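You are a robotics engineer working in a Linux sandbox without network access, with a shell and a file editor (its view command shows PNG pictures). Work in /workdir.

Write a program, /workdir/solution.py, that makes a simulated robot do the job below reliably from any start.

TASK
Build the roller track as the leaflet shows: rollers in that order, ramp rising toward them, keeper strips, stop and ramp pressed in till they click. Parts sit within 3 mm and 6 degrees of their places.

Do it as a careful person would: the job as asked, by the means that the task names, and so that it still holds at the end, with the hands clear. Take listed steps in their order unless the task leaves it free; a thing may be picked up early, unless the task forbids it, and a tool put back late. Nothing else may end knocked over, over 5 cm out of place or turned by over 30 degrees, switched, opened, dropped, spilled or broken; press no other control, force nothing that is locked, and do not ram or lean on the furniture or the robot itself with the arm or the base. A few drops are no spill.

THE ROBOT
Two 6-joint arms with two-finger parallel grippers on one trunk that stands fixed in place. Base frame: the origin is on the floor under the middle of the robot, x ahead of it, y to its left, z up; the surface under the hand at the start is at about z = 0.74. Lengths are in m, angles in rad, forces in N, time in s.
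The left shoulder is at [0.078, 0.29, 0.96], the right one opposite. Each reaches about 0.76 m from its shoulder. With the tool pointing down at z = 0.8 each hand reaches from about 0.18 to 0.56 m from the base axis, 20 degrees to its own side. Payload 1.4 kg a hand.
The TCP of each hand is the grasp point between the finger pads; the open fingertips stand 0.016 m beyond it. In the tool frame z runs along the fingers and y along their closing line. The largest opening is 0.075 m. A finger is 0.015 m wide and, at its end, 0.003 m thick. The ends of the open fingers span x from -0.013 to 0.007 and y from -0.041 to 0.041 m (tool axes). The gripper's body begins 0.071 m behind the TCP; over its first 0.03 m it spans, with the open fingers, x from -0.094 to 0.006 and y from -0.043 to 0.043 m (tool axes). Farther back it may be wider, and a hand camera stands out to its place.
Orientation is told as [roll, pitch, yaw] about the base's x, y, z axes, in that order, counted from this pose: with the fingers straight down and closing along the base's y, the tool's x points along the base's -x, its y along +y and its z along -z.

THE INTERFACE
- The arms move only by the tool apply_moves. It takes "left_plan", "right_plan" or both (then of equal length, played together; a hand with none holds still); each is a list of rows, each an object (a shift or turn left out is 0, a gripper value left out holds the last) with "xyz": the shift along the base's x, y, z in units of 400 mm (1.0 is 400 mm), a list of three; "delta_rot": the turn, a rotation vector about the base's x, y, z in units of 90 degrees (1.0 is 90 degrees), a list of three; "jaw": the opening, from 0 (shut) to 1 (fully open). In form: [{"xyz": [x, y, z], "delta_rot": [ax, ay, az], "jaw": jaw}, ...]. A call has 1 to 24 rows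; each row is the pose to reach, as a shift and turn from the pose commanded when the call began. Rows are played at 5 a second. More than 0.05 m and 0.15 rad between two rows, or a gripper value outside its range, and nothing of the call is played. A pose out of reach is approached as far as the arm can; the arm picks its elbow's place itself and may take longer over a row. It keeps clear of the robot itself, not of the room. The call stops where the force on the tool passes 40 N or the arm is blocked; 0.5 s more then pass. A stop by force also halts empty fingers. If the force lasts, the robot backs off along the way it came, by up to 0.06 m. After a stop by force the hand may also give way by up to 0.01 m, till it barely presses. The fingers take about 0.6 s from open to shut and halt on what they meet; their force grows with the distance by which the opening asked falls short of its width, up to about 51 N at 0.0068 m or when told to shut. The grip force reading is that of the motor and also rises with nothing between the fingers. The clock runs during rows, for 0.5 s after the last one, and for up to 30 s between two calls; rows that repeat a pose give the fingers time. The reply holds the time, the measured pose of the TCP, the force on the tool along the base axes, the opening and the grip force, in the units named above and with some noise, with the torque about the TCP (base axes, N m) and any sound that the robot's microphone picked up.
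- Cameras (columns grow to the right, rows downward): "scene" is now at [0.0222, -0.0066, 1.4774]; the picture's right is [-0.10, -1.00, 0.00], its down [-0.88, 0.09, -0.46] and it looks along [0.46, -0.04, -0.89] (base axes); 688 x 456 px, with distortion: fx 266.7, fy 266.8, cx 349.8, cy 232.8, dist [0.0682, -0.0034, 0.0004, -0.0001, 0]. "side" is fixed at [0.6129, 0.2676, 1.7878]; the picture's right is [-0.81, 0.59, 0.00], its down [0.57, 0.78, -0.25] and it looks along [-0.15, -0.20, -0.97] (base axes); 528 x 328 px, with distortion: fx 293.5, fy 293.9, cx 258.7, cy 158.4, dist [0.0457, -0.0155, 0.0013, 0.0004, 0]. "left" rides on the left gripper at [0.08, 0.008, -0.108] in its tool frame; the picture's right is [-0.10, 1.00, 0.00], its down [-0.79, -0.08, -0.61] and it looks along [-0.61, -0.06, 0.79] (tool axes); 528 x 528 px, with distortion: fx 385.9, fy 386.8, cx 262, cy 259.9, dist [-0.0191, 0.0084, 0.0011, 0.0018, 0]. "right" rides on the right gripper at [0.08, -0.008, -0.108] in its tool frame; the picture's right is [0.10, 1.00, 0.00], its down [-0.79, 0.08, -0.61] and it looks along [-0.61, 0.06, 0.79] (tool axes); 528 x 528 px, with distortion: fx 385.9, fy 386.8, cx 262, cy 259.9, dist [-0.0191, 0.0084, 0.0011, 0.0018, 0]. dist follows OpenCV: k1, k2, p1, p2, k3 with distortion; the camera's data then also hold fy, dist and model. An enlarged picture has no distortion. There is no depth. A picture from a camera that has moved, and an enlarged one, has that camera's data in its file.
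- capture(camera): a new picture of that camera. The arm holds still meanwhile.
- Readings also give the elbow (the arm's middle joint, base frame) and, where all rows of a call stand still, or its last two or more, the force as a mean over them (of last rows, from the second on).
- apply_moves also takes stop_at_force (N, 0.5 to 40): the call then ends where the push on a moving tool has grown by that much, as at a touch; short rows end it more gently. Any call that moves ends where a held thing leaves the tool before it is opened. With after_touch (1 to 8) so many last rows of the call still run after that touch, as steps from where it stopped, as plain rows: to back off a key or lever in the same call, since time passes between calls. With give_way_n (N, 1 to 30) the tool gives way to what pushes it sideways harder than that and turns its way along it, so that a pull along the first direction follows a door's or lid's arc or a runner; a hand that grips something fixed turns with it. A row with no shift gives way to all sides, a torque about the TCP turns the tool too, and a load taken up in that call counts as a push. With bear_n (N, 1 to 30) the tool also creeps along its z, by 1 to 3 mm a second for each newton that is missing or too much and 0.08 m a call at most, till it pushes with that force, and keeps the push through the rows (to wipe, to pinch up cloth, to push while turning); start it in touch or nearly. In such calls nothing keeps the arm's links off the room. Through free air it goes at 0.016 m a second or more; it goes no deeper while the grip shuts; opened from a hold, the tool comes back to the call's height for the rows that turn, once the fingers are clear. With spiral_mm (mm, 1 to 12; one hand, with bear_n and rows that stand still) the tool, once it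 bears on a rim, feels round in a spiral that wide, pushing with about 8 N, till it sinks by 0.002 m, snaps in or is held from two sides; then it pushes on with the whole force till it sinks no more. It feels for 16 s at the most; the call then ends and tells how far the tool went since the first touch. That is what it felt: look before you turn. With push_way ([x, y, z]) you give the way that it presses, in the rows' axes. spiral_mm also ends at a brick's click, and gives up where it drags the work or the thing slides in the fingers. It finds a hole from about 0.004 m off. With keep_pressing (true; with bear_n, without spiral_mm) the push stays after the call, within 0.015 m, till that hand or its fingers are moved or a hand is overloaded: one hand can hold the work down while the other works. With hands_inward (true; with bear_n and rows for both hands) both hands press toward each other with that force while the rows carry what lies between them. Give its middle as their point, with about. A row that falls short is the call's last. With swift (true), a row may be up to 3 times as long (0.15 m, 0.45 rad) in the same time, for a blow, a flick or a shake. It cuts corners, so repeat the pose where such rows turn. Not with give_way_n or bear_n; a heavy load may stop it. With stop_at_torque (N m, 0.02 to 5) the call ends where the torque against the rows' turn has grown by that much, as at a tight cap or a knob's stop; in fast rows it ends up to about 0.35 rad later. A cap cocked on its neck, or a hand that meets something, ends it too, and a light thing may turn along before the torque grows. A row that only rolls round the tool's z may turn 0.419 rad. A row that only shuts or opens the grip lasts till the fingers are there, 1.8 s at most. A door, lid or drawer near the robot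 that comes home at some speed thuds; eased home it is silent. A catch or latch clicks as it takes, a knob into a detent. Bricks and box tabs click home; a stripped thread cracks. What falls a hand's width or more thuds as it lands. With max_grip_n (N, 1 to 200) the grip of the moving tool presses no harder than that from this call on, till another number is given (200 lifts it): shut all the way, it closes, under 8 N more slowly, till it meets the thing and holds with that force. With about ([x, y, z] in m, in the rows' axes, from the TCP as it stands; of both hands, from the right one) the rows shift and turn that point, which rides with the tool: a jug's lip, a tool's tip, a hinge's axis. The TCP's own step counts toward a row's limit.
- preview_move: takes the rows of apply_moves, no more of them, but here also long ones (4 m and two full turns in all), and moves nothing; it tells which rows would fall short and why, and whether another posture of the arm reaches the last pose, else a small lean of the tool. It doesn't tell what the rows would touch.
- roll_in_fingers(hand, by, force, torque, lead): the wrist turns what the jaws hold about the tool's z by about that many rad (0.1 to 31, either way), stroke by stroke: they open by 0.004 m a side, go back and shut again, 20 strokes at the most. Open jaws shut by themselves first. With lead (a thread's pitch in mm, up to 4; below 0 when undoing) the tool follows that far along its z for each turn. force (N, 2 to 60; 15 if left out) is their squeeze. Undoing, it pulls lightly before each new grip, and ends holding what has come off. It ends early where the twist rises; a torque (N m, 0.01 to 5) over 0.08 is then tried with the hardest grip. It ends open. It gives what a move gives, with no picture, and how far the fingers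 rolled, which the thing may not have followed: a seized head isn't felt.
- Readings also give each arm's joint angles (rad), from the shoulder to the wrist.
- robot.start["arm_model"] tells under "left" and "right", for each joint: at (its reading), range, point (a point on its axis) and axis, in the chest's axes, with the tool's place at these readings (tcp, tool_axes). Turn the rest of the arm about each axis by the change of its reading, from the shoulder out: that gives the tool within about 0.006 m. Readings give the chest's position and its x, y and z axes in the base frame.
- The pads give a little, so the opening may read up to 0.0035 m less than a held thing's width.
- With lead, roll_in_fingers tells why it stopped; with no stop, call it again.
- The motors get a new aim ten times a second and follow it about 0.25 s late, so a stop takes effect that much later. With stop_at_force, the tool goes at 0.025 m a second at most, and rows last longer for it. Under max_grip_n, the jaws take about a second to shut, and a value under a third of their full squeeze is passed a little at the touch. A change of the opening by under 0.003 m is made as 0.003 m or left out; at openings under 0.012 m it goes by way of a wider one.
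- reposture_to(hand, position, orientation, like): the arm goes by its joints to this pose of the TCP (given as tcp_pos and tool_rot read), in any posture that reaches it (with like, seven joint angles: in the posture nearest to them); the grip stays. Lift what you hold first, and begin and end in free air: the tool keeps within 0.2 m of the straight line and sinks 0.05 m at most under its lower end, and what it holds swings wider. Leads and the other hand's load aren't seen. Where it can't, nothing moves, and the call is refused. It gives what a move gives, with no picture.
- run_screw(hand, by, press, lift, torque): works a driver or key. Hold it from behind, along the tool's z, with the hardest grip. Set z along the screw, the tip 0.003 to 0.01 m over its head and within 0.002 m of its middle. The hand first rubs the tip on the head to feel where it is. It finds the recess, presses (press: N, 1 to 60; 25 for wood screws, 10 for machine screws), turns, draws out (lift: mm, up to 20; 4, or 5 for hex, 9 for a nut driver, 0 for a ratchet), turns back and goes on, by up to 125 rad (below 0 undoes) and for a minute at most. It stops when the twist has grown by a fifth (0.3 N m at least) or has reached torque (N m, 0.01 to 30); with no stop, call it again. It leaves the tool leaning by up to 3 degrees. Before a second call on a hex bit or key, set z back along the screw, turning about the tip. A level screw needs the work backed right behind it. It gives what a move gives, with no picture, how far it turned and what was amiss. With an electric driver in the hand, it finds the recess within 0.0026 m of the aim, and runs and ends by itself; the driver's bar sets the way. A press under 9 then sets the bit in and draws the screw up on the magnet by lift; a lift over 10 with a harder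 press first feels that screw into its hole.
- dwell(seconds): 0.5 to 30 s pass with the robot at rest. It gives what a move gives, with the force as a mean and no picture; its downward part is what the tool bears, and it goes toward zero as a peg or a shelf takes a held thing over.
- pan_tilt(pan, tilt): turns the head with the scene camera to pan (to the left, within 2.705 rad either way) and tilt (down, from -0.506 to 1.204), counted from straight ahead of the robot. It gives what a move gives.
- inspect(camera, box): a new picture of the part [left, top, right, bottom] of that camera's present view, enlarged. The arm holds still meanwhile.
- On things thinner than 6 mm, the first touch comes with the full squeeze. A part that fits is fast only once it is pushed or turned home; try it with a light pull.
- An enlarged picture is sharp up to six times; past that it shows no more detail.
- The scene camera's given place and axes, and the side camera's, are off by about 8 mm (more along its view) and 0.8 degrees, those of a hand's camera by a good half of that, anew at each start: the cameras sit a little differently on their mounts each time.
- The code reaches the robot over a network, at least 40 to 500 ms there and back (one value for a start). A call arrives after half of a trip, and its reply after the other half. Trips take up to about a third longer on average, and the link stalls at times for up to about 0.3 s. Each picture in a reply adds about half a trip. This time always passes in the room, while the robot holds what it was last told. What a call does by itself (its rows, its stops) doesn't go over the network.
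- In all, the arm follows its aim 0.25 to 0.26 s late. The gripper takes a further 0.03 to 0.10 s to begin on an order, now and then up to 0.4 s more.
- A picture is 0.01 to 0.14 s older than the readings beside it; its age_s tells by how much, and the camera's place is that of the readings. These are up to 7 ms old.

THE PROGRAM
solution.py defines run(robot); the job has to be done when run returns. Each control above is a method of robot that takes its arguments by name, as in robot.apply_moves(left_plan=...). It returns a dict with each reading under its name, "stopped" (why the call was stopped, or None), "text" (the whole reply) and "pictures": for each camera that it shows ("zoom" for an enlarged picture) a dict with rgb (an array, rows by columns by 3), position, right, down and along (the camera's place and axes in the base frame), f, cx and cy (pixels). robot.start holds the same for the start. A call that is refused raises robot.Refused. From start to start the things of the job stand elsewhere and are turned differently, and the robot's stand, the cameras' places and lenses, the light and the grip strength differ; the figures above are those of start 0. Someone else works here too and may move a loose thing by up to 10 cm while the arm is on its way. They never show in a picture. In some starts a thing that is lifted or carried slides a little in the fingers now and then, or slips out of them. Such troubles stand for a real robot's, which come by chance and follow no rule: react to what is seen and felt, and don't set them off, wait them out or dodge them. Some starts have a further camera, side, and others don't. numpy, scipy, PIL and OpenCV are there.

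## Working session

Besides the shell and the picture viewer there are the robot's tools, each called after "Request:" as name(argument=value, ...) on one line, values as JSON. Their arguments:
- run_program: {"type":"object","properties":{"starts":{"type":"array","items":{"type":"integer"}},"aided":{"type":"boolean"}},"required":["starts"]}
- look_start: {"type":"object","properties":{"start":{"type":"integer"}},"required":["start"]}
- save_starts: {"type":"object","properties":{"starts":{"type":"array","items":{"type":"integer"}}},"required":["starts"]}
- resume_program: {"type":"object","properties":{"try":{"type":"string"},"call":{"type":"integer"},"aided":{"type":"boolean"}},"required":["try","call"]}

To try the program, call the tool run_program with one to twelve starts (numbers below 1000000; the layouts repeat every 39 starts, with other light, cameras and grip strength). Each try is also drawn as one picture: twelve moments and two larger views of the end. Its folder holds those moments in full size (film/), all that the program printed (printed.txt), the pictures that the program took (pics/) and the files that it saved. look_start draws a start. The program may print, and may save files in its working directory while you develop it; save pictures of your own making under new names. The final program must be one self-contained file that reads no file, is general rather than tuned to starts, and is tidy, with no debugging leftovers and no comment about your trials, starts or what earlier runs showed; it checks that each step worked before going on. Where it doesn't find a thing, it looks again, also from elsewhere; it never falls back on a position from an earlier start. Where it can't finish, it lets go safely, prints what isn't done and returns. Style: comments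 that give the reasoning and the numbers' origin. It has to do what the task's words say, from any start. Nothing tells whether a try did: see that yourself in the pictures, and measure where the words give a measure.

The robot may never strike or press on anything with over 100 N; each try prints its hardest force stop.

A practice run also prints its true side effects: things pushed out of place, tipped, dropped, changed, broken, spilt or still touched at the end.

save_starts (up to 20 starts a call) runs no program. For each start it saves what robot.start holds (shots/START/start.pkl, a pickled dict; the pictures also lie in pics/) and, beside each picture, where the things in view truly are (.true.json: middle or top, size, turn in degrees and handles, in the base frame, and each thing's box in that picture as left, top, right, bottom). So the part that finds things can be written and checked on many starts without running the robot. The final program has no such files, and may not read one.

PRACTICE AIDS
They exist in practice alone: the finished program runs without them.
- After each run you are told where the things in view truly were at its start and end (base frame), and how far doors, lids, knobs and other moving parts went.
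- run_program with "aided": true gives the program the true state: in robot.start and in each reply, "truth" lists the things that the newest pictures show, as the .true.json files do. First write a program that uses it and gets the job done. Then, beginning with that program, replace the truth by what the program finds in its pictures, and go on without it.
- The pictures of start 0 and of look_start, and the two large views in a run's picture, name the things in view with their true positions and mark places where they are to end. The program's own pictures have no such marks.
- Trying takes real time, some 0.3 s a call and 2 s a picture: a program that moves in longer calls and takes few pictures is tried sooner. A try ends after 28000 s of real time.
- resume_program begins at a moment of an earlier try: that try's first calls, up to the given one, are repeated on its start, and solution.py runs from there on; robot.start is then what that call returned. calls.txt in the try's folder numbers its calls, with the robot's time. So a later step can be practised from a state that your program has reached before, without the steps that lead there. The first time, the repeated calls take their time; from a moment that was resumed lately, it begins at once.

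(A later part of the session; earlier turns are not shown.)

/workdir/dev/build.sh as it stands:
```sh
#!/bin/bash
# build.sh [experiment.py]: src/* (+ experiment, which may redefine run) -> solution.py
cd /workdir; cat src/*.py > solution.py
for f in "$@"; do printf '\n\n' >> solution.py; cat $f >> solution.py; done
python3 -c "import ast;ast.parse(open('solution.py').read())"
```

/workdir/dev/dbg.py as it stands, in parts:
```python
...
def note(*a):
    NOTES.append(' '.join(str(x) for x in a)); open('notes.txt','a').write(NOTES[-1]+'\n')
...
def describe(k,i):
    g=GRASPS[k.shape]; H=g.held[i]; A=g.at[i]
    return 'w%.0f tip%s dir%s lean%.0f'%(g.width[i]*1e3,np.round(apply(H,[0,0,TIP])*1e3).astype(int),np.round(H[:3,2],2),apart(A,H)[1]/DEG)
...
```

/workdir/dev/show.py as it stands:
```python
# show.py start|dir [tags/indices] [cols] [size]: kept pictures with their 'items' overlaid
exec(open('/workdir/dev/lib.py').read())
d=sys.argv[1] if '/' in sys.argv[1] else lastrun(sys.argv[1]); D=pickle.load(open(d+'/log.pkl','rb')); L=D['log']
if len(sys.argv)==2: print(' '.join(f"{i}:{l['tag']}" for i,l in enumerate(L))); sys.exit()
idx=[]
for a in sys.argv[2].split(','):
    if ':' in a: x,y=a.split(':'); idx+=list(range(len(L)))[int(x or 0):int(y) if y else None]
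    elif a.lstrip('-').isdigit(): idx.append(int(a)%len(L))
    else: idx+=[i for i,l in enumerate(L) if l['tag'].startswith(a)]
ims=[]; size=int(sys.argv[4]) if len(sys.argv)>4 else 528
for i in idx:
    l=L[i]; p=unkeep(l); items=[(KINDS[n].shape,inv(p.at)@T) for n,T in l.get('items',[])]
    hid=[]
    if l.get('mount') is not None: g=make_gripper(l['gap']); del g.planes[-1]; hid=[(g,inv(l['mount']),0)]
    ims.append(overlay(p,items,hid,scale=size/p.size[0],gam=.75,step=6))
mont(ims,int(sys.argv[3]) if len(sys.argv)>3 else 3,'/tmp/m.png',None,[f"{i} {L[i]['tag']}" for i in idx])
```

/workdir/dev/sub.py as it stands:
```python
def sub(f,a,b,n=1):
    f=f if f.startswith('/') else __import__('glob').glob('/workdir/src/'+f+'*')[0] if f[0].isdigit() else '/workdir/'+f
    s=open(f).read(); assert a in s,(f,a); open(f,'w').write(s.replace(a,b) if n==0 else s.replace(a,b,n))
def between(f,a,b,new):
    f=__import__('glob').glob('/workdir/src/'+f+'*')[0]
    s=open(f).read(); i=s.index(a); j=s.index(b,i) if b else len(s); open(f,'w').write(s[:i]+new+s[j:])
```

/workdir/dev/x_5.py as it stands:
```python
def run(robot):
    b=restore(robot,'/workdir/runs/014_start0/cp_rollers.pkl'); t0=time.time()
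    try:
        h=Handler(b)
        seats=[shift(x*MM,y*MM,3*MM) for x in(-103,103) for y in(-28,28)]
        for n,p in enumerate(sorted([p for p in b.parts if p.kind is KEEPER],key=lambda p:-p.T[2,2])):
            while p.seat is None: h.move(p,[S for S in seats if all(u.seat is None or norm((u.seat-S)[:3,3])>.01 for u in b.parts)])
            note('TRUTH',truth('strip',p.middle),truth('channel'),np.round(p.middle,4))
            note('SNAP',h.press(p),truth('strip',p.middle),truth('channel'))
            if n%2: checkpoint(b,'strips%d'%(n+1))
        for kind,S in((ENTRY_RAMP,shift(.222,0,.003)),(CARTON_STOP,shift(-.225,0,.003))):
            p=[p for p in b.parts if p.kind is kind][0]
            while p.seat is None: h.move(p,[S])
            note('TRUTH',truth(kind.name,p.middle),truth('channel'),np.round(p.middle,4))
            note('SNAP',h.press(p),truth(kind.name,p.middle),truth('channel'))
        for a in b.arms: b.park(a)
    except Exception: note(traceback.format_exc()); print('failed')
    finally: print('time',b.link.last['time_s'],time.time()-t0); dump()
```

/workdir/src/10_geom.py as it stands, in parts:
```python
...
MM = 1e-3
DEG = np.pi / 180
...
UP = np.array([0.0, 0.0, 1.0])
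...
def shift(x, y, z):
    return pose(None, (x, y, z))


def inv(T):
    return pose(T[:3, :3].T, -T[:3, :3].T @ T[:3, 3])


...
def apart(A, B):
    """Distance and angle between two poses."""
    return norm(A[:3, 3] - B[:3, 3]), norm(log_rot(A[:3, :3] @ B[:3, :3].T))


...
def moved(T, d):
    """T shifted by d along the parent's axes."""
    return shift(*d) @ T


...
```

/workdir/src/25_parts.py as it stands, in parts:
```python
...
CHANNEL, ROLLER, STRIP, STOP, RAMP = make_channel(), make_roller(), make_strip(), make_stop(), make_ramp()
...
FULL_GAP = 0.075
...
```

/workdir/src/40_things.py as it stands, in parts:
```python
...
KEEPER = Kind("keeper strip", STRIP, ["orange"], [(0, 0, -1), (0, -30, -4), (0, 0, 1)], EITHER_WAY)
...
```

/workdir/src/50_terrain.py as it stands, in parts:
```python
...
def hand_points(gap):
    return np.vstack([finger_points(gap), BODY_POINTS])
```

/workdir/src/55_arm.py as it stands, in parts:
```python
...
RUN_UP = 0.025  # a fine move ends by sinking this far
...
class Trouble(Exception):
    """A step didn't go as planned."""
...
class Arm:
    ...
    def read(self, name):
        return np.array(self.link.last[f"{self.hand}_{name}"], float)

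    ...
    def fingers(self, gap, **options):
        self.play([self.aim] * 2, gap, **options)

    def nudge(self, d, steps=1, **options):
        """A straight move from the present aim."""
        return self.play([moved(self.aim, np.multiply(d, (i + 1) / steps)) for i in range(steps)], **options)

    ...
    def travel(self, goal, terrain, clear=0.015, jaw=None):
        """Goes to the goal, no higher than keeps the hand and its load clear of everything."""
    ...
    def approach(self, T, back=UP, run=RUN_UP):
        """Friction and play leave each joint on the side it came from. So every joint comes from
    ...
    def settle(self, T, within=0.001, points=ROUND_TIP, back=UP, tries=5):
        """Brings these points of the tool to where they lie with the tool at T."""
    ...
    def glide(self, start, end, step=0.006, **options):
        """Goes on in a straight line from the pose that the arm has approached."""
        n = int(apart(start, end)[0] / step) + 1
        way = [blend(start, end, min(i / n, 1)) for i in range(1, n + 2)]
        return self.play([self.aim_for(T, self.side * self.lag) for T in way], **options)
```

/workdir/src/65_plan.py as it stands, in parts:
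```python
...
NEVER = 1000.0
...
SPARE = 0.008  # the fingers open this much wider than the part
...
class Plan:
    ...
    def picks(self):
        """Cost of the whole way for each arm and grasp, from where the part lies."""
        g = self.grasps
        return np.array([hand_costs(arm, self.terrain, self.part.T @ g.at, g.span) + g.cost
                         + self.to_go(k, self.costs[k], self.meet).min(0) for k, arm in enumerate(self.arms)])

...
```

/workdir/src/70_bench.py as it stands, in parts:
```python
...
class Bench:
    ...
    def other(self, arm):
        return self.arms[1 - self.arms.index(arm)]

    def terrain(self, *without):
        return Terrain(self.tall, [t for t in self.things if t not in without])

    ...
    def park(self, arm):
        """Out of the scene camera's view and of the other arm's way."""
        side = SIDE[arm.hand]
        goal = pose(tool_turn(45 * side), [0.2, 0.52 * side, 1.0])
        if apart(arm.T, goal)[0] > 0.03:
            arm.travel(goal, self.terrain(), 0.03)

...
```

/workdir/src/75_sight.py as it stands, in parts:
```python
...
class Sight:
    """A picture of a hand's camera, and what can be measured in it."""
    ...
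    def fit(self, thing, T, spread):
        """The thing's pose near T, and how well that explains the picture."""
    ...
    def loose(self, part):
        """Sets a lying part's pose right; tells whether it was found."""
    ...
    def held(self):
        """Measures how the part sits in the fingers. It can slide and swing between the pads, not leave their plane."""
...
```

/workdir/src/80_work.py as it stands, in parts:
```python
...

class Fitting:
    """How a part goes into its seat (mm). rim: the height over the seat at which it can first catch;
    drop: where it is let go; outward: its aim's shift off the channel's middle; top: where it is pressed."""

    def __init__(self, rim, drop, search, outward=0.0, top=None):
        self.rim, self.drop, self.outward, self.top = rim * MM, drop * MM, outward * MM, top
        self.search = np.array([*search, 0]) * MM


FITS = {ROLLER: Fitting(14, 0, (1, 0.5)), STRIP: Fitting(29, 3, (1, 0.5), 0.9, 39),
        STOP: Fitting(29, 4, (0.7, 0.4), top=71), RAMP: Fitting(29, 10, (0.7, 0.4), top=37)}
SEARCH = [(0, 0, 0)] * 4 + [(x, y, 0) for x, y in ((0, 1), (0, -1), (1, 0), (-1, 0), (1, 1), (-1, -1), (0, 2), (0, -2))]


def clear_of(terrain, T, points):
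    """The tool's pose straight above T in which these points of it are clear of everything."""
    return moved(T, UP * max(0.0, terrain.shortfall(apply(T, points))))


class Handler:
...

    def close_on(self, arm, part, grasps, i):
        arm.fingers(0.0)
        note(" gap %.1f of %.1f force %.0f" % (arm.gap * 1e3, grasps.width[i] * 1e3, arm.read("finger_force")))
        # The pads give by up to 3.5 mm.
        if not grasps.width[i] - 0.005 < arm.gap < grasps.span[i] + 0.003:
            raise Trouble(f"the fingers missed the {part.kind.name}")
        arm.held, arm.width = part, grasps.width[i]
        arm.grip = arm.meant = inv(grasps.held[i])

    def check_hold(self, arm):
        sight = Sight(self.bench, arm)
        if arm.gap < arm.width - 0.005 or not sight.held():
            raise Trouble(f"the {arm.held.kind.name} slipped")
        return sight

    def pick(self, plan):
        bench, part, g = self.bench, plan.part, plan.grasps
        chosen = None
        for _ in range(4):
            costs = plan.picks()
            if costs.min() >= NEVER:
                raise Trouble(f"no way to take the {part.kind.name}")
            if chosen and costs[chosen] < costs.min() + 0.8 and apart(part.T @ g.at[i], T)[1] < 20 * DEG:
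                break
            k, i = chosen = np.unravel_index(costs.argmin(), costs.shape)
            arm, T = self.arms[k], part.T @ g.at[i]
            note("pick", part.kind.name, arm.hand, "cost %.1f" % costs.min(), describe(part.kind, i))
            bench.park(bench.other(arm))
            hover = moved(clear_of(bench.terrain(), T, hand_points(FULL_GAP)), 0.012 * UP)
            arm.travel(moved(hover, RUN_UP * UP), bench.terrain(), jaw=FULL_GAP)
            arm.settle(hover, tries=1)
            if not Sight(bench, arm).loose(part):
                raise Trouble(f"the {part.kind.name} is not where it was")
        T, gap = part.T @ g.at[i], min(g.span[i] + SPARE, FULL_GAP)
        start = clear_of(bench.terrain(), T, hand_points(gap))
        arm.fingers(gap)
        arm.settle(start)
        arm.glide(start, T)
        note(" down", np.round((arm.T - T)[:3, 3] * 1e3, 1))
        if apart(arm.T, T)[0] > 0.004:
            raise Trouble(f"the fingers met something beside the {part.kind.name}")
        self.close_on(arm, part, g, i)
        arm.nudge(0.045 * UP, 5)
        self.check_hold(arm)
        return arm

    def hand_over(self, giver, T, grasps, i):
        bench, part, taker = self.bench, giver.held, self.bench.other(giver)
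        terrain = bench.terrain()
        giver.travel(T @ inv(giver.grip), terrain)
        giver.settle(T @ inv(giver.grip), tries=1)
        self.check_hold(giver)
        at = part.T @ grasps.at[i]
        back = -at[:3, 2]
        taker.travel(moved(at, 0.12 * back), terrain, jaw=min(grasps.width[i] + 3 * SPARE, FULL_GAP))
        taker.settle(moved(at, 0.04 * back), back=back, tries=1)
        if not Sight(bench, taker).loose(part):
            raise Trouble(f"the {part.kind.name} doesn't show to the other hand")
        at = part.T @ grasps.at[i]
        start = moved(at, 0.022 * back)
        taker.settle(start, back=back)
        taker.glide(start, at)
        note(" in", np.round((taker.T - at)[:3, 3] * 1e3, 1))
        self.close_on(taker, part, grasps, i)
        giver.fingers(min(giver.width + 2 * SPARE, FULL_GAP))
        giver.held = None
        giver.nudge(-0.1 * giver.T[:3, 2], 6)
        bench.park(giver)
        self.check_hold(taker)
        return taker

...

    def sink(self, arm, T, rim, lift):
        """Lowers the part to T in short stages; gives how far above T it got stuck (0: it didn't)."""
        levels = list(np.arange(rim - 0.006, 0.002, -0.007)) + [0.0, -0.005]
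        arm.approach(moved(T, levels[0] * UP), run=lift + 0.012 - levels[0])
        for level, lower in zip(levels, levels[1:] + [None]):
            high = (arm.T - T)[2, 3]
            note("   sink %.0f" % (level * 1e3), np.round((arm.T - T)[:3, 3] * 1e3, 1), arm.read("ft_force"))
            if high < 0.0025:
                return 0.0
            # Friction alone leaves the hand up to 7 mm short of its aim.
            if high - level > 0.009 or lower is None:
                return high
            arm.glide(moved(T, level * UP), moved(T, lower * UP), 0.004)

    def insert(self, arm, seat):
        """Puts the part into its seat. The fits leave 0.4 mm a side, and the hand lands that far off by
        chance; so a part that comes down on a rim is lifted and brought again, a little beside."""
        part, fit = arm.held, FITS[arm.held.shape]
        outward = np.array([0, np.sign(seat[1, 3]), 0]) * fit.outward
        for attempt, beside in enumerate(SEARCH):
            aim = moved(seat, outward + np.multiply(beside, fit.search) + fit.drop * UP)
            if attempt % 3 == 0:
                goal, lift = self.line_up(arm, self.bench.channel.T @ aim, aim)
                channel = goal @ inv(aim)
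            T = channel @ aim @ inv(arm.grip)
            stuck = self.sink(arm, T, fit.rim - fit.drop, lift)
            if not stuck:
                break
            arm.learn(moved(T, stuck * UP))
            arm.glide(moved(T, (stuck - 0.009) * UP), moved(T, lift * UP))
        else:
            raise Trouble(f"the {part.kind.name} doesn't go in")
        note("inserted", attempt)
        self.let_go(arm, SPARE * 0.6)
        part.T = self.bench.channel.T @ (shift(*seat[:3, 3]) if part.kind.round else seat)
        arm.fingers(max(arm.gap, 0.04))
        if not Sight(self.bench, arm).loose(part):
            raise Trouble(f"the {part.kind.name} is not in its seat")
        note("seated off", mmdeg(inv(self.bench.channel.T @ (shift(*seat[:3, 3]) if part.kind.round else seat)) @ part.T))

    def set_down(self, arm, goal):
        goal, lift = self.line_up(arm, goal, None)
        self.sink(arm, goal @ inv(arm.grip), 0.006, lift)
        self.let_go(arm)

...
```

View /workdir/start0/pics/000_scene.png

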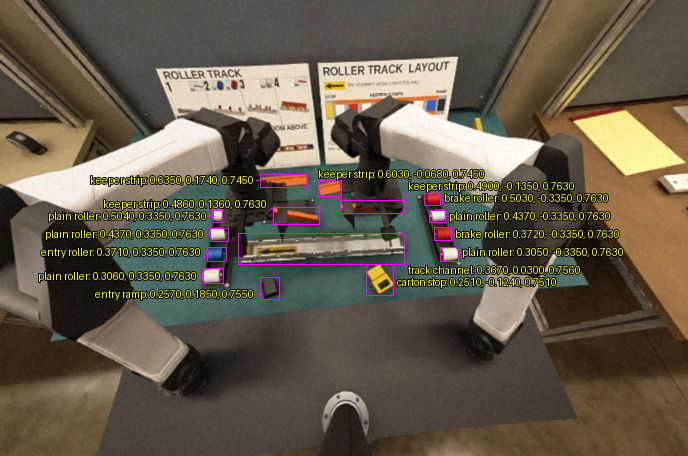

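```bash
cd /workdir; python3 dev/show.py runs/017_start0 2,3 2 900; grep -n "TRUTH" runs/01[3-6]_start0/notes.txt | grep -i -v roller | tail -12 | cut -c1-220; python3 - <<'E'
import json
for t in json.load(open('/workdir/shots/0/pics/000_side.true.json'))['things']: print(t)
E
```

```text
runs/014_start0/notes.txt:23:TRUTH [([0.373, 0.212, 0.765], -91.0, 11)] [([0.367, 0.03, 0.756], -92.0, 0)] [0.3755 0.2167 0.765 ]
runs/014_start0/notes.txt:51:TRUTH [([0.37, 0.108, 0.765], -92.0, 11)] [([0.367, 0.03, 0.756], -92.0, 0)] [0.3721 0.1129 0.765 ]
runs/014_start0/notes.txt:69:TRUTH [([0.368, 0.056, 0.765], -92.0, 11)] [([0.367, 0.03, 0.756], -92.0, 0)] [0.3705 0.061  0.765 ]
runs/014_start0/notes.txt:97:TRUTH [([0.364, -0.048, 0.765], 88.0, 11)] [([0.367, 0.03, 0.756], -92.0, 0)] [ 0.3679 -0.0418  0.765 ]
runs/014_start0/notes.txt:135:TRUTH [([0.363, -0.1, 0.765], 88.0, 11)] [([0.367, 0.03, 0.756], -92.0, 0)] [ 0.3666 -0.0939  0.765 ]
runs/014_start0/notes.txt:187:TRUTH [([0.337, -0.073, 0.763], -92.0, 0)] [([0.368, 0.03, 0.756], -92.0, 0)] [ 0.3392 -0.0665  0.762 ]
runs/014_start0/notes.txt:259:TRUTH [([0.397, 0.133, 0.763], -92.0, 0)] [([0.366, 0.03, 0.756], -92.0, 0)] [0.401 0.137 0.762]
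runs/015_start0/notes.txt:22:TRUTH [([0.394, 0.133, 0.762], -91.0, 0)] [([0.364, 0.03, 0.756], -91.0, 0)] [0.401 0.137 0.762]
runs/015_start0/notes.txt:44:TRUTH [([0.329, -0.073, 0.762], -92.0, 0)] [([0.36, 0.03, 0.756], -92.0, 0)] [ 0.3393 -0.0674  0.762 ]
{'name': 'track channel', 'centre': [0.367, 0.03, 0.756], 'size': [0.48, 0.068, 0.032], 'yaw': -92.0, 'tilt': 0, 'foot_top_z': [0.74, 0.772], 'box': [233, 88, 322, 199]}
{'name': 'plain roller', 'centre': [0.306, 0.335, 0.763], 'size': [0.036, 0.048, 0.036], 'yaw': 0.0, 'tilt': 11, 'foot_top_z': [0.742, 0.784], 'box': [335, 189, 351, 205]}
{'name': 'brake roller', 'centre': [0.372, -0.335, 0.763], 'size': [0.036, 0.048, 0.036], 'yaw': 0.0, 'tilt': 11, 'foot_top_z': [0.742, 0.784], 'box': [213, 59, 227, 73]}
{'name': 'plain roller', 'centre': [0.437, 0.335, 0.763], 'size': [0.036, 0.048, 0.036], 'yaw': 0.0, 'tilt': 11, 'foot_top_z': [0.742, 0.784], 'box': [305, 211, 321, 227]}
{'name': 'plain roller', 'centre': [0.504, 0.335, 0.763], 'size': [0.036, 0.048, 0.036], 'yaw': 0.0, 'tilt': 11, 'foot_top_z': [0.742, 0.784], 'box': [289, 223, 305, 239]}
{'name': 'brake roller', 'centre': [0.503, -0.335, 0.763], 'size': [0.036, 0.048, 0.036], 'yaw': 0.0, 'tilt': 11, 'foot_top_z': [0.742, 0.784], 'box': [184, 77, 198, 90]}
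{'name': 'plain roller', 'centre': [0.437, -0.335, 0.763], 'size': [0.036, 0.048, 0.036], 'yaw': 0.0, 'tilt': 11, 'foot_top_z': [0.742, 0.784], 'box': [199, 67, 213, 81]}
{'name': 'plain roller', 'centre': [0.305, -0.335, 0.763], 'size': [0.036, 0.048, 0.036], 'yaw': 0.0, 'tilt': 11, 'foot_top_z': [0.742, 0.784], 'box': [227, 50, 241, 63]}
{'name': 'entry roller', 'centre': [0.371, 0.335, 0.763], 'size': [0.036, 0.048, 0.036], 'yaw': 0.0, 'tilt': 11, 'foot_top_z': [0.742, 0.784], 'box': [320, 200, 336, 216]}
{'name': 'keeper strip', 'centre': [0.635, 0.174, 0.745], 'size': [0.202, 0.013, 0.038], 'yaw': 91.0, 'tilt': 82, 'foot_top_z': [0.736, 0.754], 'box': [217, 188, 260, 242]}
{'name': 'keeper strip', 'centre': [0.486, 0.136, 0.763], 'size': [0.202, 0.013, 0.038], 'yaw': 73.0, 'tilt': 0, 'foot_top_z': [0.744, 0.782], 'box': [256, 152, 278, 208]}
{'name': 'keeper strip', 'centre': [0.49, -0.135, 0.763], 'size': [0.202, 0.013, 0.038], 'yaw': -90.0, 'tilt': 0, 'foot_top_z': [0.744, 0.782], 'box': [206, 99, 240, 145]}
{'name': 'keeper strip', 'centre': [0.603, -0.068, 0.745], 'size': [0.202, 0.013, 0.038], 'yaw': 101.0, 'tilt': 82, 'foot_top_z': [0.736, 0.754], 'box': [185, 134, 232, 177]}
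{'name': 'carton stop', 'centre': [0.251, -0.124, 0.751], 'size': [0.023, 0.05, 0.07], 'yaw': -154.0, 'tilt': 92, 'foot_top_z': [0.739, 0.764], 'box': [267, 85, 286, 102]}
{'name': 'entry ramp', 'centre': [0.257, 0.185, 0.755], 'size': [0.029, 0.043, 0.041], 'yaw': -75.0, 'tilt': 90, 'foot_top_z': [0.74, 0.769], 'box': [322, 153, 334, 164]}
```

View /tmp/m.png

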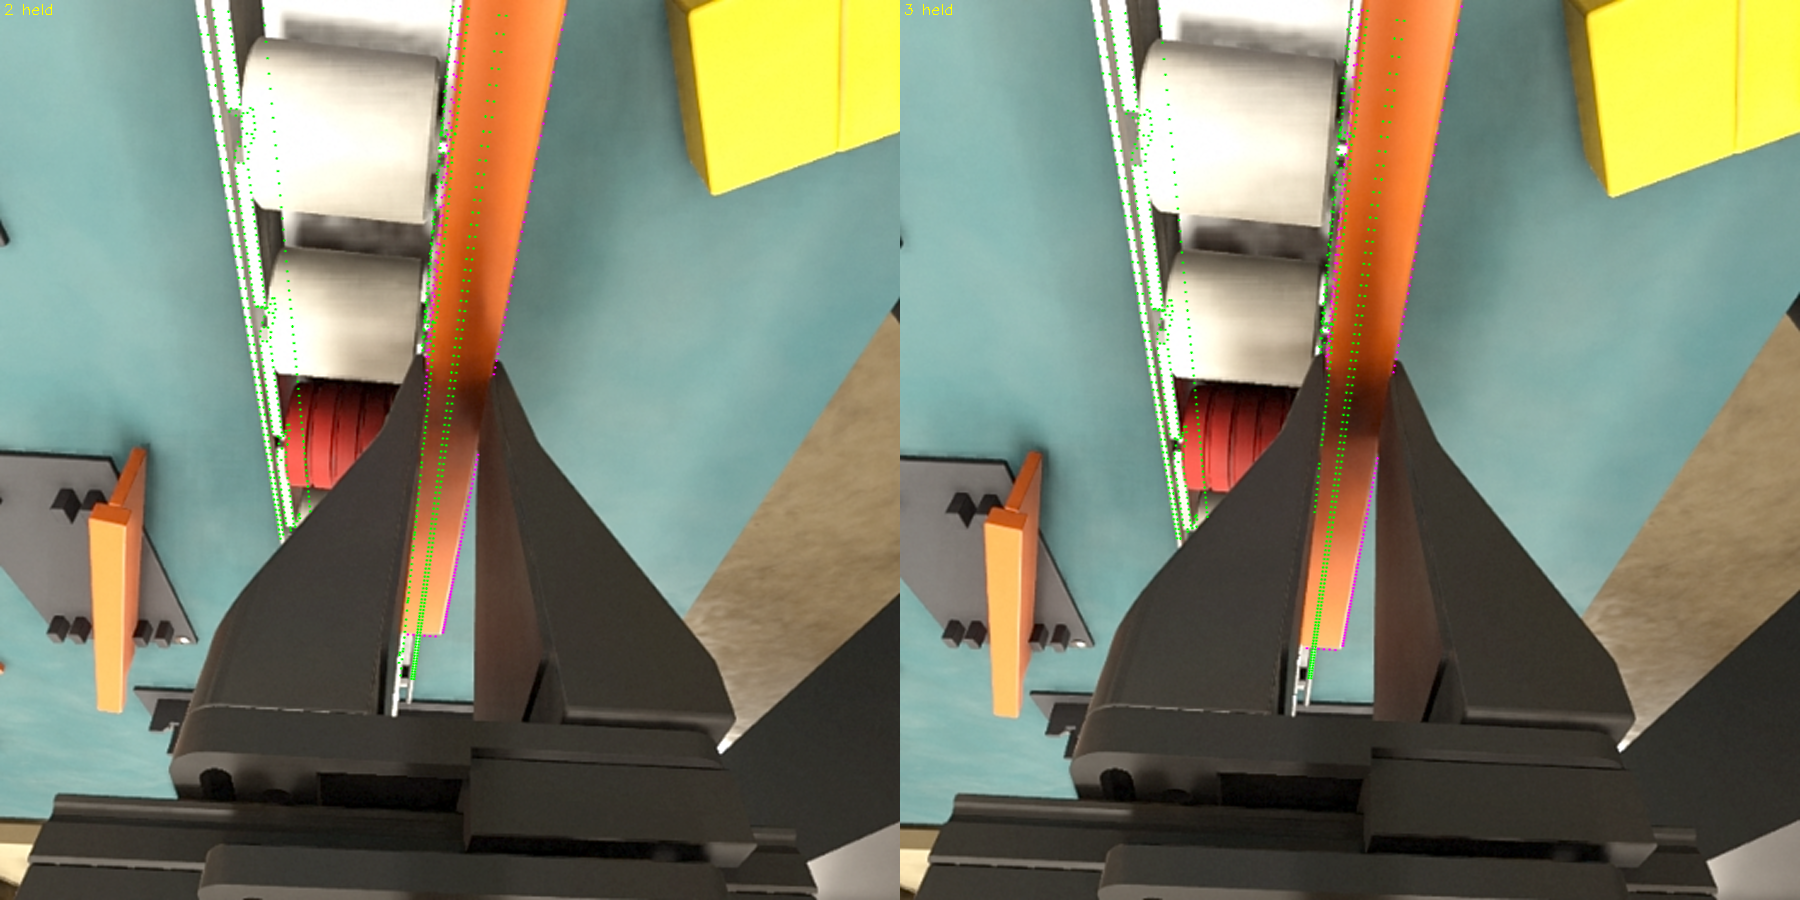

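```bash
cd /workdir
python3 - <<'E'
exec(open('dev/sub.py').read())
between('80','class Fitting','SEARCH =','''class Fitting:
    """How a part goes into its seat (mm). rim: the height over the seat at which it can first catch;
    drop: where it is let go; deep: from this height on it finds its way alone; outward: its aim's
    shift off the channel's middle; top: where it is pressed."""

    def __init__(self, rim, drop, deep, search, outward=0.0, top=None):
        self.rim, self.drop, self.deep, self.outward, self.top = rim * MM, drop * MM, deep * MM, outward * MM, top
        self.search = np.array([*search, 0]) * MM


FITS = {ROLLER: Fitting(14, 0, 2.5, (1, 0.5)), STRIP: Fitting(29, 5, 13, (1, 0.5), 0.9, 39),
        STOP: Fitting(29, 4, 12, (0.7, 0.4), top=71), RAMP: Fitting(29, 10, 14, (0.7, 0.4), top=37)}
''')
between('80','    def sink','    def insert','''    def sink(self, arm, T, rim, deep, lift):
        """Lowers the part toward T in short stages; gives how far above T it got stuck (0: it is deep enough)."""
        levels = list(np.arange(rim - 0.006, 0.002, -0.007)) + [0.0, -0.005]
        arm.approach(moved(T, levels[0] * UP), run=lift + 0.012 - levels[0])
        for level, lower in zip(levels, levels[1:] + [None]):
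            high = (arm.T - T)[2, 3]
            note("   sink %.0f" % (level * 1e3), np.round((arm.T - T)[:3, 3] * 1e3, 1), arm.read("ft_force"))
            if high < 0.0025 or level <= 0 and high < deep:
                return 0.0
            # Friction alone leaves the hand up to 7 mm short of its aim.
            if high - level > 0.009 or lower is None:
                return high
            arm.glide(moved(T, level * UP), moved(T, lower * UP), 0.004)

''')
sub('80','self.sink(arm, T, fit.rim - fit.drop, lift)','self.sink(arm, T, fit.rim - fit.drop, fit.deep - fit.drop, lift)')
sub('80','inv(arm.grip), 0.006, lift)','inv(arm.grip), 0.006, 0.0, lift)')
E
dev/build.sh dev/dbg.py dev/x_5.py
```

```text
(no output)
```

Request:
resume_program(try="014_start0", call=391, aided=true)

```text
start 0: the program ran to its end; ended at 1107 s after 100 calls; force stops 0; side effects: rt keeper4 is still touched; picture: runs/018_start0/film.png
truly, at the start (base frame, m): track channel middle [0.367, 0.03, 0.756], turned -92.0 degrees; plain roller middle [0.306, 0.335, 0.763], turned 0.0 degrees; brake roller middle [0.372, -0.335, 0.763], turned 0.0 degrees; plain roller middle [0.437, 0.335, 0.763], turned 0.0 degrees; plain roller middle [0.504, 0.335, 0.763], turned 0.0 degrees; brake roller middle [0.503, -0.335, 0.763], turned 0.0 degrees; plain roller middle [0.437, -0.335, 0.763], turned 0.0 degrees; plain roller middle [0.305, -0.335, 0.763], turned 0.0 degrees; entry roller middle [0.371, 0.335, 0.763], turned 0.0 degrees; keeper strip middle [0.635, 0.174, 0.745], turned 91.0 degrees; keeper strip middle [0.486, 0.136, 0.763], turned 73.0 degrees; keeper strip middle [0.49, -0.135, 0.763], turned -90.0 degrees; keeper strip middle [0.603, -0.068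, 0.745], turned 101.0 degrees; carton stop middle [0.251, -0.124, 0.751], turned -154.0 degrees; entry ramp middle [0.257, 0.185, 0.755], turned -75.0 degrees
truly, at the end (base frame, m): track channel middle [0.367, 0.03, 0.756], turned -92.0 degrees; plain roller middle [0.373, 0.212, 0.765], turned -91.0 degrees; brake roller middle [0.372, 0.16, 0.765], turned 88.0 degrees; plain roller middle [0.37, 0.108, 0.765], turned -92.0 degrees; plain roller middle [0.368, 0.056, 0.765], turned -92.0 degrees; brake roller middle [0.366, 0.004, 0.765], turned 88.0 degrees; plain roller middle [0.365, -0.048, 0.765], turned 88.0 degrees; plain roller middle [0.363, -0.1, 0.765], turned 88.0 degrees; entry roller middle [0.361, -0.152, 0.765], turned -92.0 degrees; keeper strip middle [0.635, 0.174, 0.745], turned 91.0 degrees; keeper strip middle [0.343, 0.135, 0.762], turned 88.0 degrees; keeper strip middle [0.336, -0.073, 0.762], turned -92.0 degrees; keeper strip middle [0.581, -0.061, 0.745], turned 87.0 degrees; carton stop middle [0.251, -0.124, 0.751], turned -154.0 degrees; entry ramp middle [0.257, 0.185, 0.755], turned -75.0 degrees; track layout card middle [0.793, -0.212, 0.873], turned -92.0 degrees
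failed
time 1106.4 123.50859427452087
```

```bash
cd /workdir; cut -c1-220 runs/018_start0/notes.txt; python3 dev/show.py runs/018_start0 -3: 3 600
```

```text
pick keeper strip right cost 0.5 w13 tip[ 0  0 31] dir[ 0.  0. -1.] lean0
  settle right 0 [-0.1  0.1 -0.4] 0.14
 loose keeper strip [0.83 0.4 ] [ 0.2  0.3 -0. ] [ 0.6 -0.1 -0.1]
   #0 loose call 395
  settle right 0 [ 0.4 -0.2  0.8] 0.15
 down [ 0.3  1.1 -0.8]
 gap 11.9 of 13.2 force 51
 held 0.75 gap 11.9 [-0.  -0.1 -1.7 -0.2  0.8 -0.1]
   #1 held call 401
next goal cost 0.9 [ 0.339 -0.066  0.748] 
  settle right 1 [-0.2 -0.4  0.9] 0.23
 held 0.75 gap 11.9 [-0.  -0.  -0.7  0.  -1.3  0.1]
   #2 held call 406
 channel 0.74 [ 0.1  0.4 -0.2  0.2  0.1 -0. ]
   sink 18 [-0.7 -0.4 17.3] [ 0.8 -0.2 -0.1]
   sink 11 [ 0.4  0.7 10.7] [-0.7 -1.5  0.1]
   sink 4 [0.6 0.8 5.9] [ 1.2 -0.5  3.2]
   sink 0 [0.4 0.6 5. ] [-0.1 -0.7  4.9]
inserted 0
 loose keeper strip [0.82 0.49] [-0.2  1.7 -0.1] [-1.5 -0.   0.7]
   #3 loose call 414
seated off [-0.1  2.1  0.7  1.7  0.3 -0.1]
TRUTH [([0.335, -0.073, 0.763], -92.0, 0)] [([0.367, 0.03, 0.756], -92.0, 0)] [ 0.3397 -0.0663  0.762 ]
press keeper strip left [[1000.  1000.     0.     0. ]
 [   0.1 1000.  1000.     0. ]]
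  settle left 1 [-0.  -0.2 -1.4] 0.27
   press 10 [-0.2  0.2 -2.2] [-1.   1.6  3.2]
   press 22 [-0.2  0.1 -3.2] [-1.4  1.5  8.7]
   press 34 [-0.2 -0.1 -3.7] [ 0.6 -2.2 13.5]
   press 46 [ 0.6  0.4 -4.4] [-1.1 -1.4 16.4]
   press 58 [ 0.3  0.3 -5.4] [-2.1  0.4 20.8]
   >> 428 apply_moves heard: snap
   press 70 [ 0.1  0.3 -6.8] [-2.4  0.4 23.5]
SNAP True [([0.336, -0.073, 0.762], -92.0, 0)] [([0.368, 0.03, 0.756], -92.0, 0)]
pick keeper strip left cost 0.5 w13 tip[ 0  0 31] dir[ 0.  0. -1.] lean0
  settle left 0 [ 0.9 -0.7  0.3] 0.18
 loose keeper strip [0.92 0.44] [-0.5 -0.  -0. ] [ 1.   2.4 -0.8]
   #4 loose call 434
  settle left 0 [ 0.6  0.3 -0.6] 0.25
 down [-0.1 -0.8  0.3]
 gap 11.9 of 13.2 force 51
 held 0.91 gap 11.9 [-0.   0.1 -0.8  0.2  0.2  0. ]
   #5 held call 440
next goal cost 0.5 [0.345 0.14  0.748] 
  settle left 1 [0.5 0.1 0.9] 0.37
 held 0.84 gap 11.9 [-0.  -0.  -0.3 -0.  -0.5 -0. ]
   #6 held call 445
 channel 0.86 [ 1.4  0.  -0.2  0.2 -0.3  0. ]
   sink 18 [-0.4  0.  17.2] [0.5 0.  0.6]
   sink 11 [-1.6  0.6 10.6] [-0.2  1.4 -0.1]
   sink 4 [-0.6 -0.3  7.2] [0.1 1.1 2.2]
   sink 0 [-0.4  0.3  5.4] [-0.2  1.   3.7]
inserted 0
 loose keeper strip [0.91 0.39] [-0.1 -0.6  0.1] [-0.8  0.1 -0.1]
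   #7 loose call 453
seated off [-0.1 -0.6 -0.1  0.6 -0.1  0.1]
TRUTH [([0.343, 0.135, 0.763], 88.0, 0)] [([0.368, 0.03, 0.756], -92.0, 0)] [0.3454 0.1382 0.762 ]
press keeper strip left [[   0.1    0.     1.1 1000. ]
 [1000.  1000.  1000.  1000. ]]
  settle left 0 [ 0.6 -0.3  0.2] 0.28
   press 10 [ 0.2  0.1 -1.1] [1.1 1.  7.8]
   press 22 [ 0.1 -0.1 -1.9] [-0.1  0.4 14.1]
   press 34 [-0.1 -0.5 -3. ] [-0.7  2.  20.9]
   >> 460 apply_moves heard: snap
   press 45 [ 0.3 -0.5 -4.7] [-0.2  2.4 27.1]
SNAP True [([0.343, 0.135, 0.762], 88.0, 0)] [([0.367, 0.03, 0.756], -92.0, 0)]
CHECKPOINT strips2 call 463 t 1017.1
pick keeper strip right cost 8.9 w38 tip[-40   2  19] dir[ 0. -1.  0.] lean7
  settle right 0 [-1.3  0.6 -1.2] 0.39
 loose keeper strip [0.84 0.48] [ 0.5 -1.2 -0. ] [ 0.4 -0.9 -1.9]
   #8 loose call 471
pick keeper strip right cost 15.9 w38 tip[60  3 19] dir[ 0.5  -0.87  0.  ] lean15
  settle right 0 [-0.8 -0.1 -0.2] 0.09
 loose keeper strip [0.81 0.32] [-0.3  1.  -0. ] [-1.   2.4  0.9]
   #9 loose call 476
pick keeper strip right cost 8.9 w38 tip[-40   2  19] dir[ 0. -1.  0.] lean7
  settle right 0 [-0.8  0.6  0.2] 0.22
 loose keeper strip [0.83 0.45] [ 0.1 -1.2  0. ] [ 0.9 -2.4 -0.7]
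   #10 loose call 481
pick keeper strip right cost 15.9 w38 tip[60  3 19] dir[ 0.5  -0.87  0.  ] lean15
  settle right 0 [ 0.8  0.4 -0.9] 0.18
 loose keeper strip [0.8 0.3] [-0.   1.1 -0.1] [-1.   2.6  0.5]
   #11 loose call 486
  settle right 1 [ 0.3 -0.4 -0.4] 0.30
 down [-0.4  0.3  0.8]
 gap 6.8 of 38.0 force 51
Traceback (most recent call last):
  File "solution.py", line 2164, in run
    while p.seat is None: h.move(p,[S for S in seats if all(u.seat is None or norm((u.seat-S)[:3,3])>.01 for u in b.parts)])
                          ~~~~~~^^^^^^^^^^^^^^^^^^^^^^^^^^^^^^^^^^^^^^^^^^^^^^^^^^^^^^^^^^^^^^^^^^^^^^^^^^^^^^^^^^^^^^^^^^^^
  File "solution.py", line 2093, in move
    arm = self.pick(plan)
  File "solution.py", line 1961, in pick
    self.close_on(arm, part, g, i)
    ~~~~~~~~~~~~~^^^^^^^^^^^^^^^^^
  File "solution.py", line 1925, in close_on
    raise Trouble(f"the fingers missed the {part.kind.name}")
<run_path>.Trouble: the fingers missed the keeper strip
```

View /tmp/m.png

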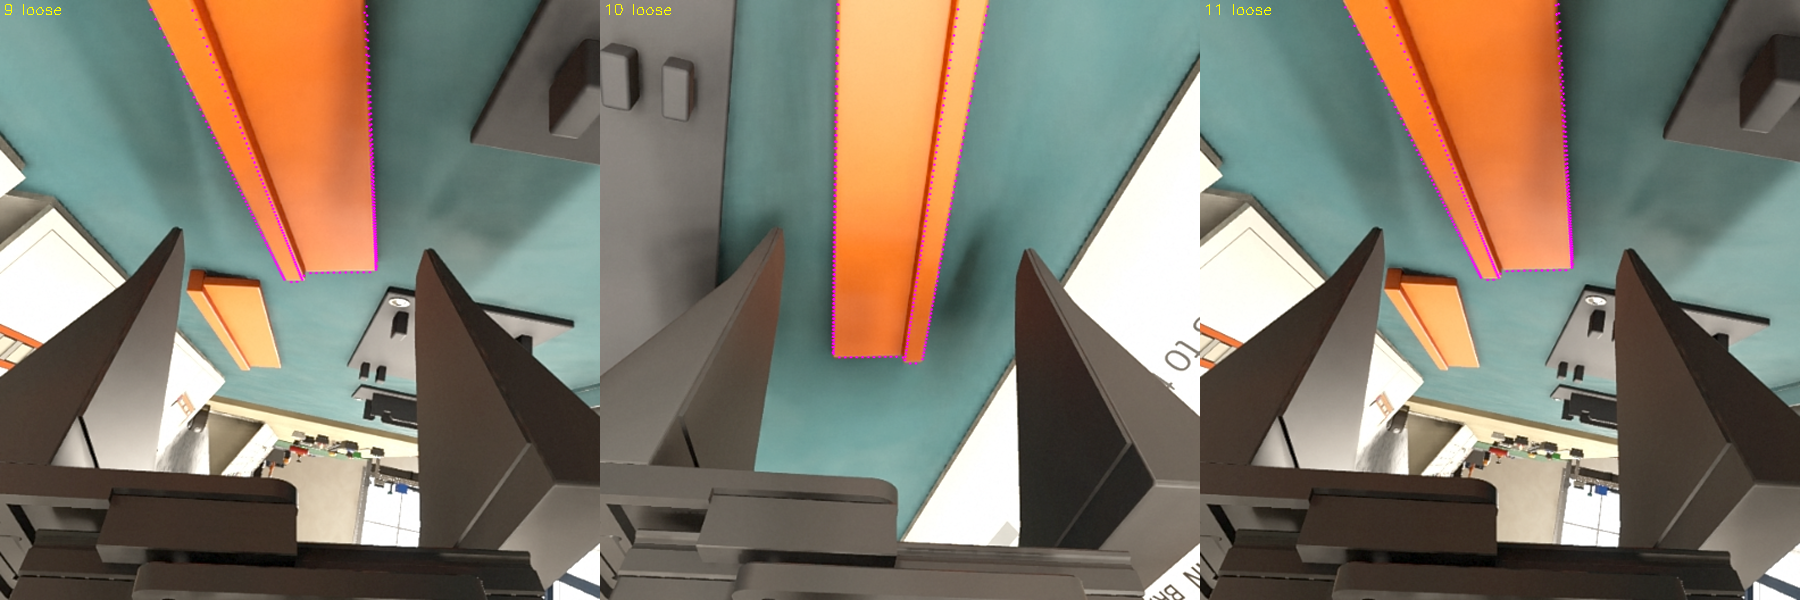

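```bash
cd /workdir; python3 - <<'E'
exec(open('dev/sub.py').read())
between('80','    def pick','    def hand_over','''    def pick(self, plan):
        bench, part, g = self.bench, plan.part, plan.grasps
        for _ in range(3):
            costs = plan.picks()
            if costs.min() >= NEVER:
                raise Trouble(f"no way to take the {part.kind.name}")
            k, i = np.unravel_index(costs.argmin(), costs.shape)
            arm, T = self.arms[k], part.T @ g.at[i]
            note("pick", part.kind.name, arm.hand, "cost %.1f" % costs.min(), describe(part.kind, i))
            bench.park(bench.other(arm))
            hover = moved(clear_of(bench.terrain(), T, hand_points(FULL_GAP)), 0.012 * UP)
            arm.travel(moved(hover, RUN_UP * UP), bench.terrain(), jaw=FULL_GAP)
            arm.settle(hover, tries=1)
            if not Sight(bench, arm).loose(part):
                raise Trouble(f"the {part.kind.name} is not where it was")
            far, turn = apart(T, part.T @ g.at[i])
            if far < 0.007 and turn < 8 * DEG:
                break
        T, gap = part.T @ g.at[i], min(g.span[i] + SPARE, FULL_GAP)
        start = clear_of(bench.terrain(), T, hand_points(gap))
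        arm.fingers(gap)
        arm.settle(start)
        # A lying strip's edges are 4 and 5 mm high; only a touch gets the fingertips surely that low.
        arm.glide(start, moved(T, -0.008 * UP) if part.kind is KEEPER and abs(part.T[2, 2]) < 0.5 else T)
        note(" down", np.round((arm.T - T)[:3, 3] * 1e3, 1), arm.read("ft_force"))
        if (arm.T - T)[2, 3] > 0.004:
            raise Trouble(f"the fingers met something beside the {part.kind.name}")
        self.close_on(arm, part, g, i)
        arm.nudge(0.05 * UP, 6)
        self.check_hold(arm)
        return arm

''')
between('80','    def close_on','    def check_hold','''    def close_on(self, arm, part, grasps, i):
        arm.fingers(0.0)
        note(" gap %.1f of %.1f force %.0f" % (arm.gap * 1e3, grasps.width[i] * 1e3, arm.read("finger_force")))
        # The pads give by up to 3.5 mm.
        if not grasps.width[i] - 0.005 < arm.gap < grasps.span[i] + 0.003:
            raise Trouble(f"the fingers missed the {part.kind.name}")
        # The pads turn and centre the part; in their plane it stays where they found it.
        off = (inv(arm.T) @ part.T @ grasps.at[i])[:3, 3] * [1, 0, 1]
        arm.held, arm.width = part, grasps.width[i]
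        arm.grip = arm.meant = shift(*off) @ inv(grasps.held[i])

''')
s=open('dev/x_5.py').read()
s=s.replace("014_start0/cp_rollers","018_start0/cp_strips2").replace("if p.kind is KEEPER],","if p.kind is KEEPER and p.seat is None],").replace("'strips%d'%(n+1)","'strips4'")
open('dev/x_6.py','w').write(s)
E
dev/build.sh dev/dbg.py dev/x_6.py
```

```text
(no output)
```

Request:
resume_program(try="018_start0", call=463, aided=true)

```text
start 0: the program ran to its end; ended at 1202 s after 70 calls; force stops 0; side effects: none; picture: runs/019_start0/film.png
truly, at the start (base frame, m): track channel middle [0.367, 0.03, 0.756], turned -92.0 degrees; plain roller middle [0.306, 0.335, 0.763], turned 0.0 degrees; brake roller middle [0.372, -0.335, 0.763], turned 0.0 degrees; plain roller middle [0.437, 0.335, 0.763], turned 0.0 degrees; plain roller middle [0.504, 0.335, 0.763], turned 0.0 degrees; brake roller middle [0.503, -0.335, 0.763], turned 0.0 degrees; plain roller middle [0.437, -0.335, 0.763], turned 0.0 degrees; plain roller middle [0.305, -0.335, 0.763], turned 0.0 degrees; entry roller middle [0.371, 0.335, 0.763], turned 0.0 degrees; keeper strip middle [0.635, 0.174, 0.745], turned 91.0 degrees; keeper strip middle [0.486, 0.136, 0.763], turned 73.0 degrees; keeper strip middle [0.49, -0.135, 0.763], turned -90.0 degrees; keeper strip middle [0.603, -0.068, 0.745], turned 101.0 degrees; carton stop middle [0.251, -0.124, 0.751], turned -154.0 degrees; entry ramp middle [0.257, 0.185, 0.755], turned -75.0 degrees
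truly, at the end (base frame, m): track channel middle [0.368, 0.03, 0.756], turned -92.0 degrees; plain roller middle [0.373, 0.212, 0.765], turned -91.0 degrees; brake roller middle [0.372, 0.16, 0.765], turned 88.0 degrees; plain roller middle [0.37, 0.108, 0.765], turned -92.0 degrees; plain roller middle [0.368, 0.056, 0.765], turned -92.0 degrees; brake roller middle [0.366, 0.004, 0.765], turned 88.0 degrees; plain roller middle [0.365, -0.048, 0.765], turned 88.0 degrees; plain roller middle [0.363, -0.1, 0.765], turned 88.0 degrees; entry roller middle [0.361, -0.152, 0.765], turned -92.0 degrees; keeper strip middle [0.635, 0.174, 0.745], turned 91.0 degrees; keeper strip middle [0.343, 0.135, 0.762], turned 88.0 degrees; keeper strip middle [0.336, -0.073, 0.762], turned -92.0 degrees; keeper strip middle [0.399, 0.133, 0.762], turned 88.0 degrees; carton stop middle [0.251, -0.124, 0.751], turned -154.0 degrees; entry ramp middle [0.257, 0.185, 0.755], turned -75.0 degrees; leaflet middle [0.795, 0.235, 0.873], turned -89.0 degrees
failed
time 1201.4 101.03919887542725
```

```bash
cd /workdir; cut -c1-220 $(ls -d runs/* | tail -1)/notes.txt | grep -v '^  *[~^]*$'
```

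```text
pick keeper strip right cost 8.9 w38 tip[-40   2  19] dir[ 0. -1.  0.] lean7
  settle right 0 [-0.6  0.4 -0.7] 0.21
 loose keeper strip [0.84 0.33] [-0.  -0.9 -0.1] [ 0.2 -0.4 -1.8]
   #0 loose call 471
  settle right 4 [-0.9  0.6  0.9] 0.11
 down [-0.1  0.9  0.9] [-2.4 -2.1  5.4]
 gap 36.7 of 38.0 force 51
 held 0.73 gap 36.7 [-1.5 -0.3  2.3  0.   0.3  0.2]
   #1 held call 481
next air cost 6.8 [ 0.326 -0.012  0.847] w13 tip[ 0  0 31] dir[ 0.  0. -1.] lean0
  settle right 0 [0.3 1.3 3. ] 0.37
 held 0.70 gap 36.7 [ 1.6  0.1 -0.9  0.2 -0.1 -0.1]
   #2 held call 486
  settle left 0 [-0.1 -0.1  0.9] 0.45
 loose keeper strip [0.71 0.32 0.19] [-7.1 -4.2  0.8] [-2.7  0.2  0.1]
   #3 loose call 492
  settle left 2 [0.7 0.5 0.4] 0.23
 in [-0.4 -0.5 -0.5]
 gap 11.9 of 13.2 force 51
 held 0.76 gap 11.9 [ 0.   0.2 -0.4  0.1 -1.5 -0.1]
   #4 held call 503
next goal cost 0.8 [0.401 0.137 0.748] 
  settle left 1 [ 0.1 -0.6  0.4] 0.36
 held 0.78 gap 11.9 [ 0.  -0.1 -0.  -0.  -0.2  0. ]
   #5 held call 510
 channel 0.66 [ 0.  -0.6  0.2 -0.2  0.   0.1]
   sink 18 [-0.2  0.  16.8] [-1.   1.   0.5]
   sink 11 [-0.1  0.  10.8] [0.3 0.6 0.1]
   sink 4 [-0.3  0.5  4.8] [0.  0.5 2.9]
   sink 0 [-0.5  0.2  4.4] [0.1 1.2 3.2]
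inserted 0
 loose keeper strip [0.89 0.27] [-1.1 -2.5 -0.1] [0.3 2.9 1.1]
   #6 loose call 518
seated off [ 2.6 -1.1  1.1 -2.5  1.  -0.1]
TRUTH [([0.399, 0.133, 0.763], 88.0, 0)] [([0.367, 0.03, 0.756], -92.0, 0)] [0.4008 0.1367 0.762 ]
press keeper strip left [[   0.5 1000.     0.1    0. ]
 [1000.  1000.  1000.  1000. ]]
  settle left 1 [-0.4  0.4  0.3] 0.26
   press 10 [ 0.  -0.2 -1.5] [-0.5 -0.5  7.2]
   press 22 [ 0.  -0.4 -2.3] [-1.9  1.2 12.1]
   press 34 [ 0.1 -0.7 -3.5] [ 0.   0.9 18.1]
   >> 527 apply_moves heard: snap
   press 46 [ 0.4 -1.  -5.2] [-1.6  2.9 22.1]
SNAP True [([0.399, 0.133, 0.762], 88.0, 0)] [([0.368, 0.03, 0.756], -92.0, 0)]
pick keeper strip left cost 8.0 w38 tip[60 -3 19] dir[ 0. -1.  0.] lean0
  settle left 0 [1.9 0.5 3.7] 0.49
 loose keeper strip [0.86 0.53] [-0.3 -0.6 -0.1] [ 7.1  2.5 -2.2]
   #7 loose call 533
pick keeper strip left cost 11.1 w38 tip[80  0 19] dir[ 0. -1.  0.] lean0
Traceback (most recent call last):
  File "solution.py", line 2167, in run
    while p.seat is None: h.move(p,[S for S in seats if all(u.seat is None or norm((u.seat-S)[:3,3])>.01 for u in b.parts)])
  File "solution.py", line 2096, in move
    arm = self.pick(plan)
  File "solution.py", line 1948, in pick
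    arm.travel(moved(hover, RUN_UP * UP), bench.terrain(), jaw=FULL_GAP)
  File "solution.py", line 1286, in travel
    raise Trouble("no way within reach")
<run_path>.Trouble: no way within reach
```

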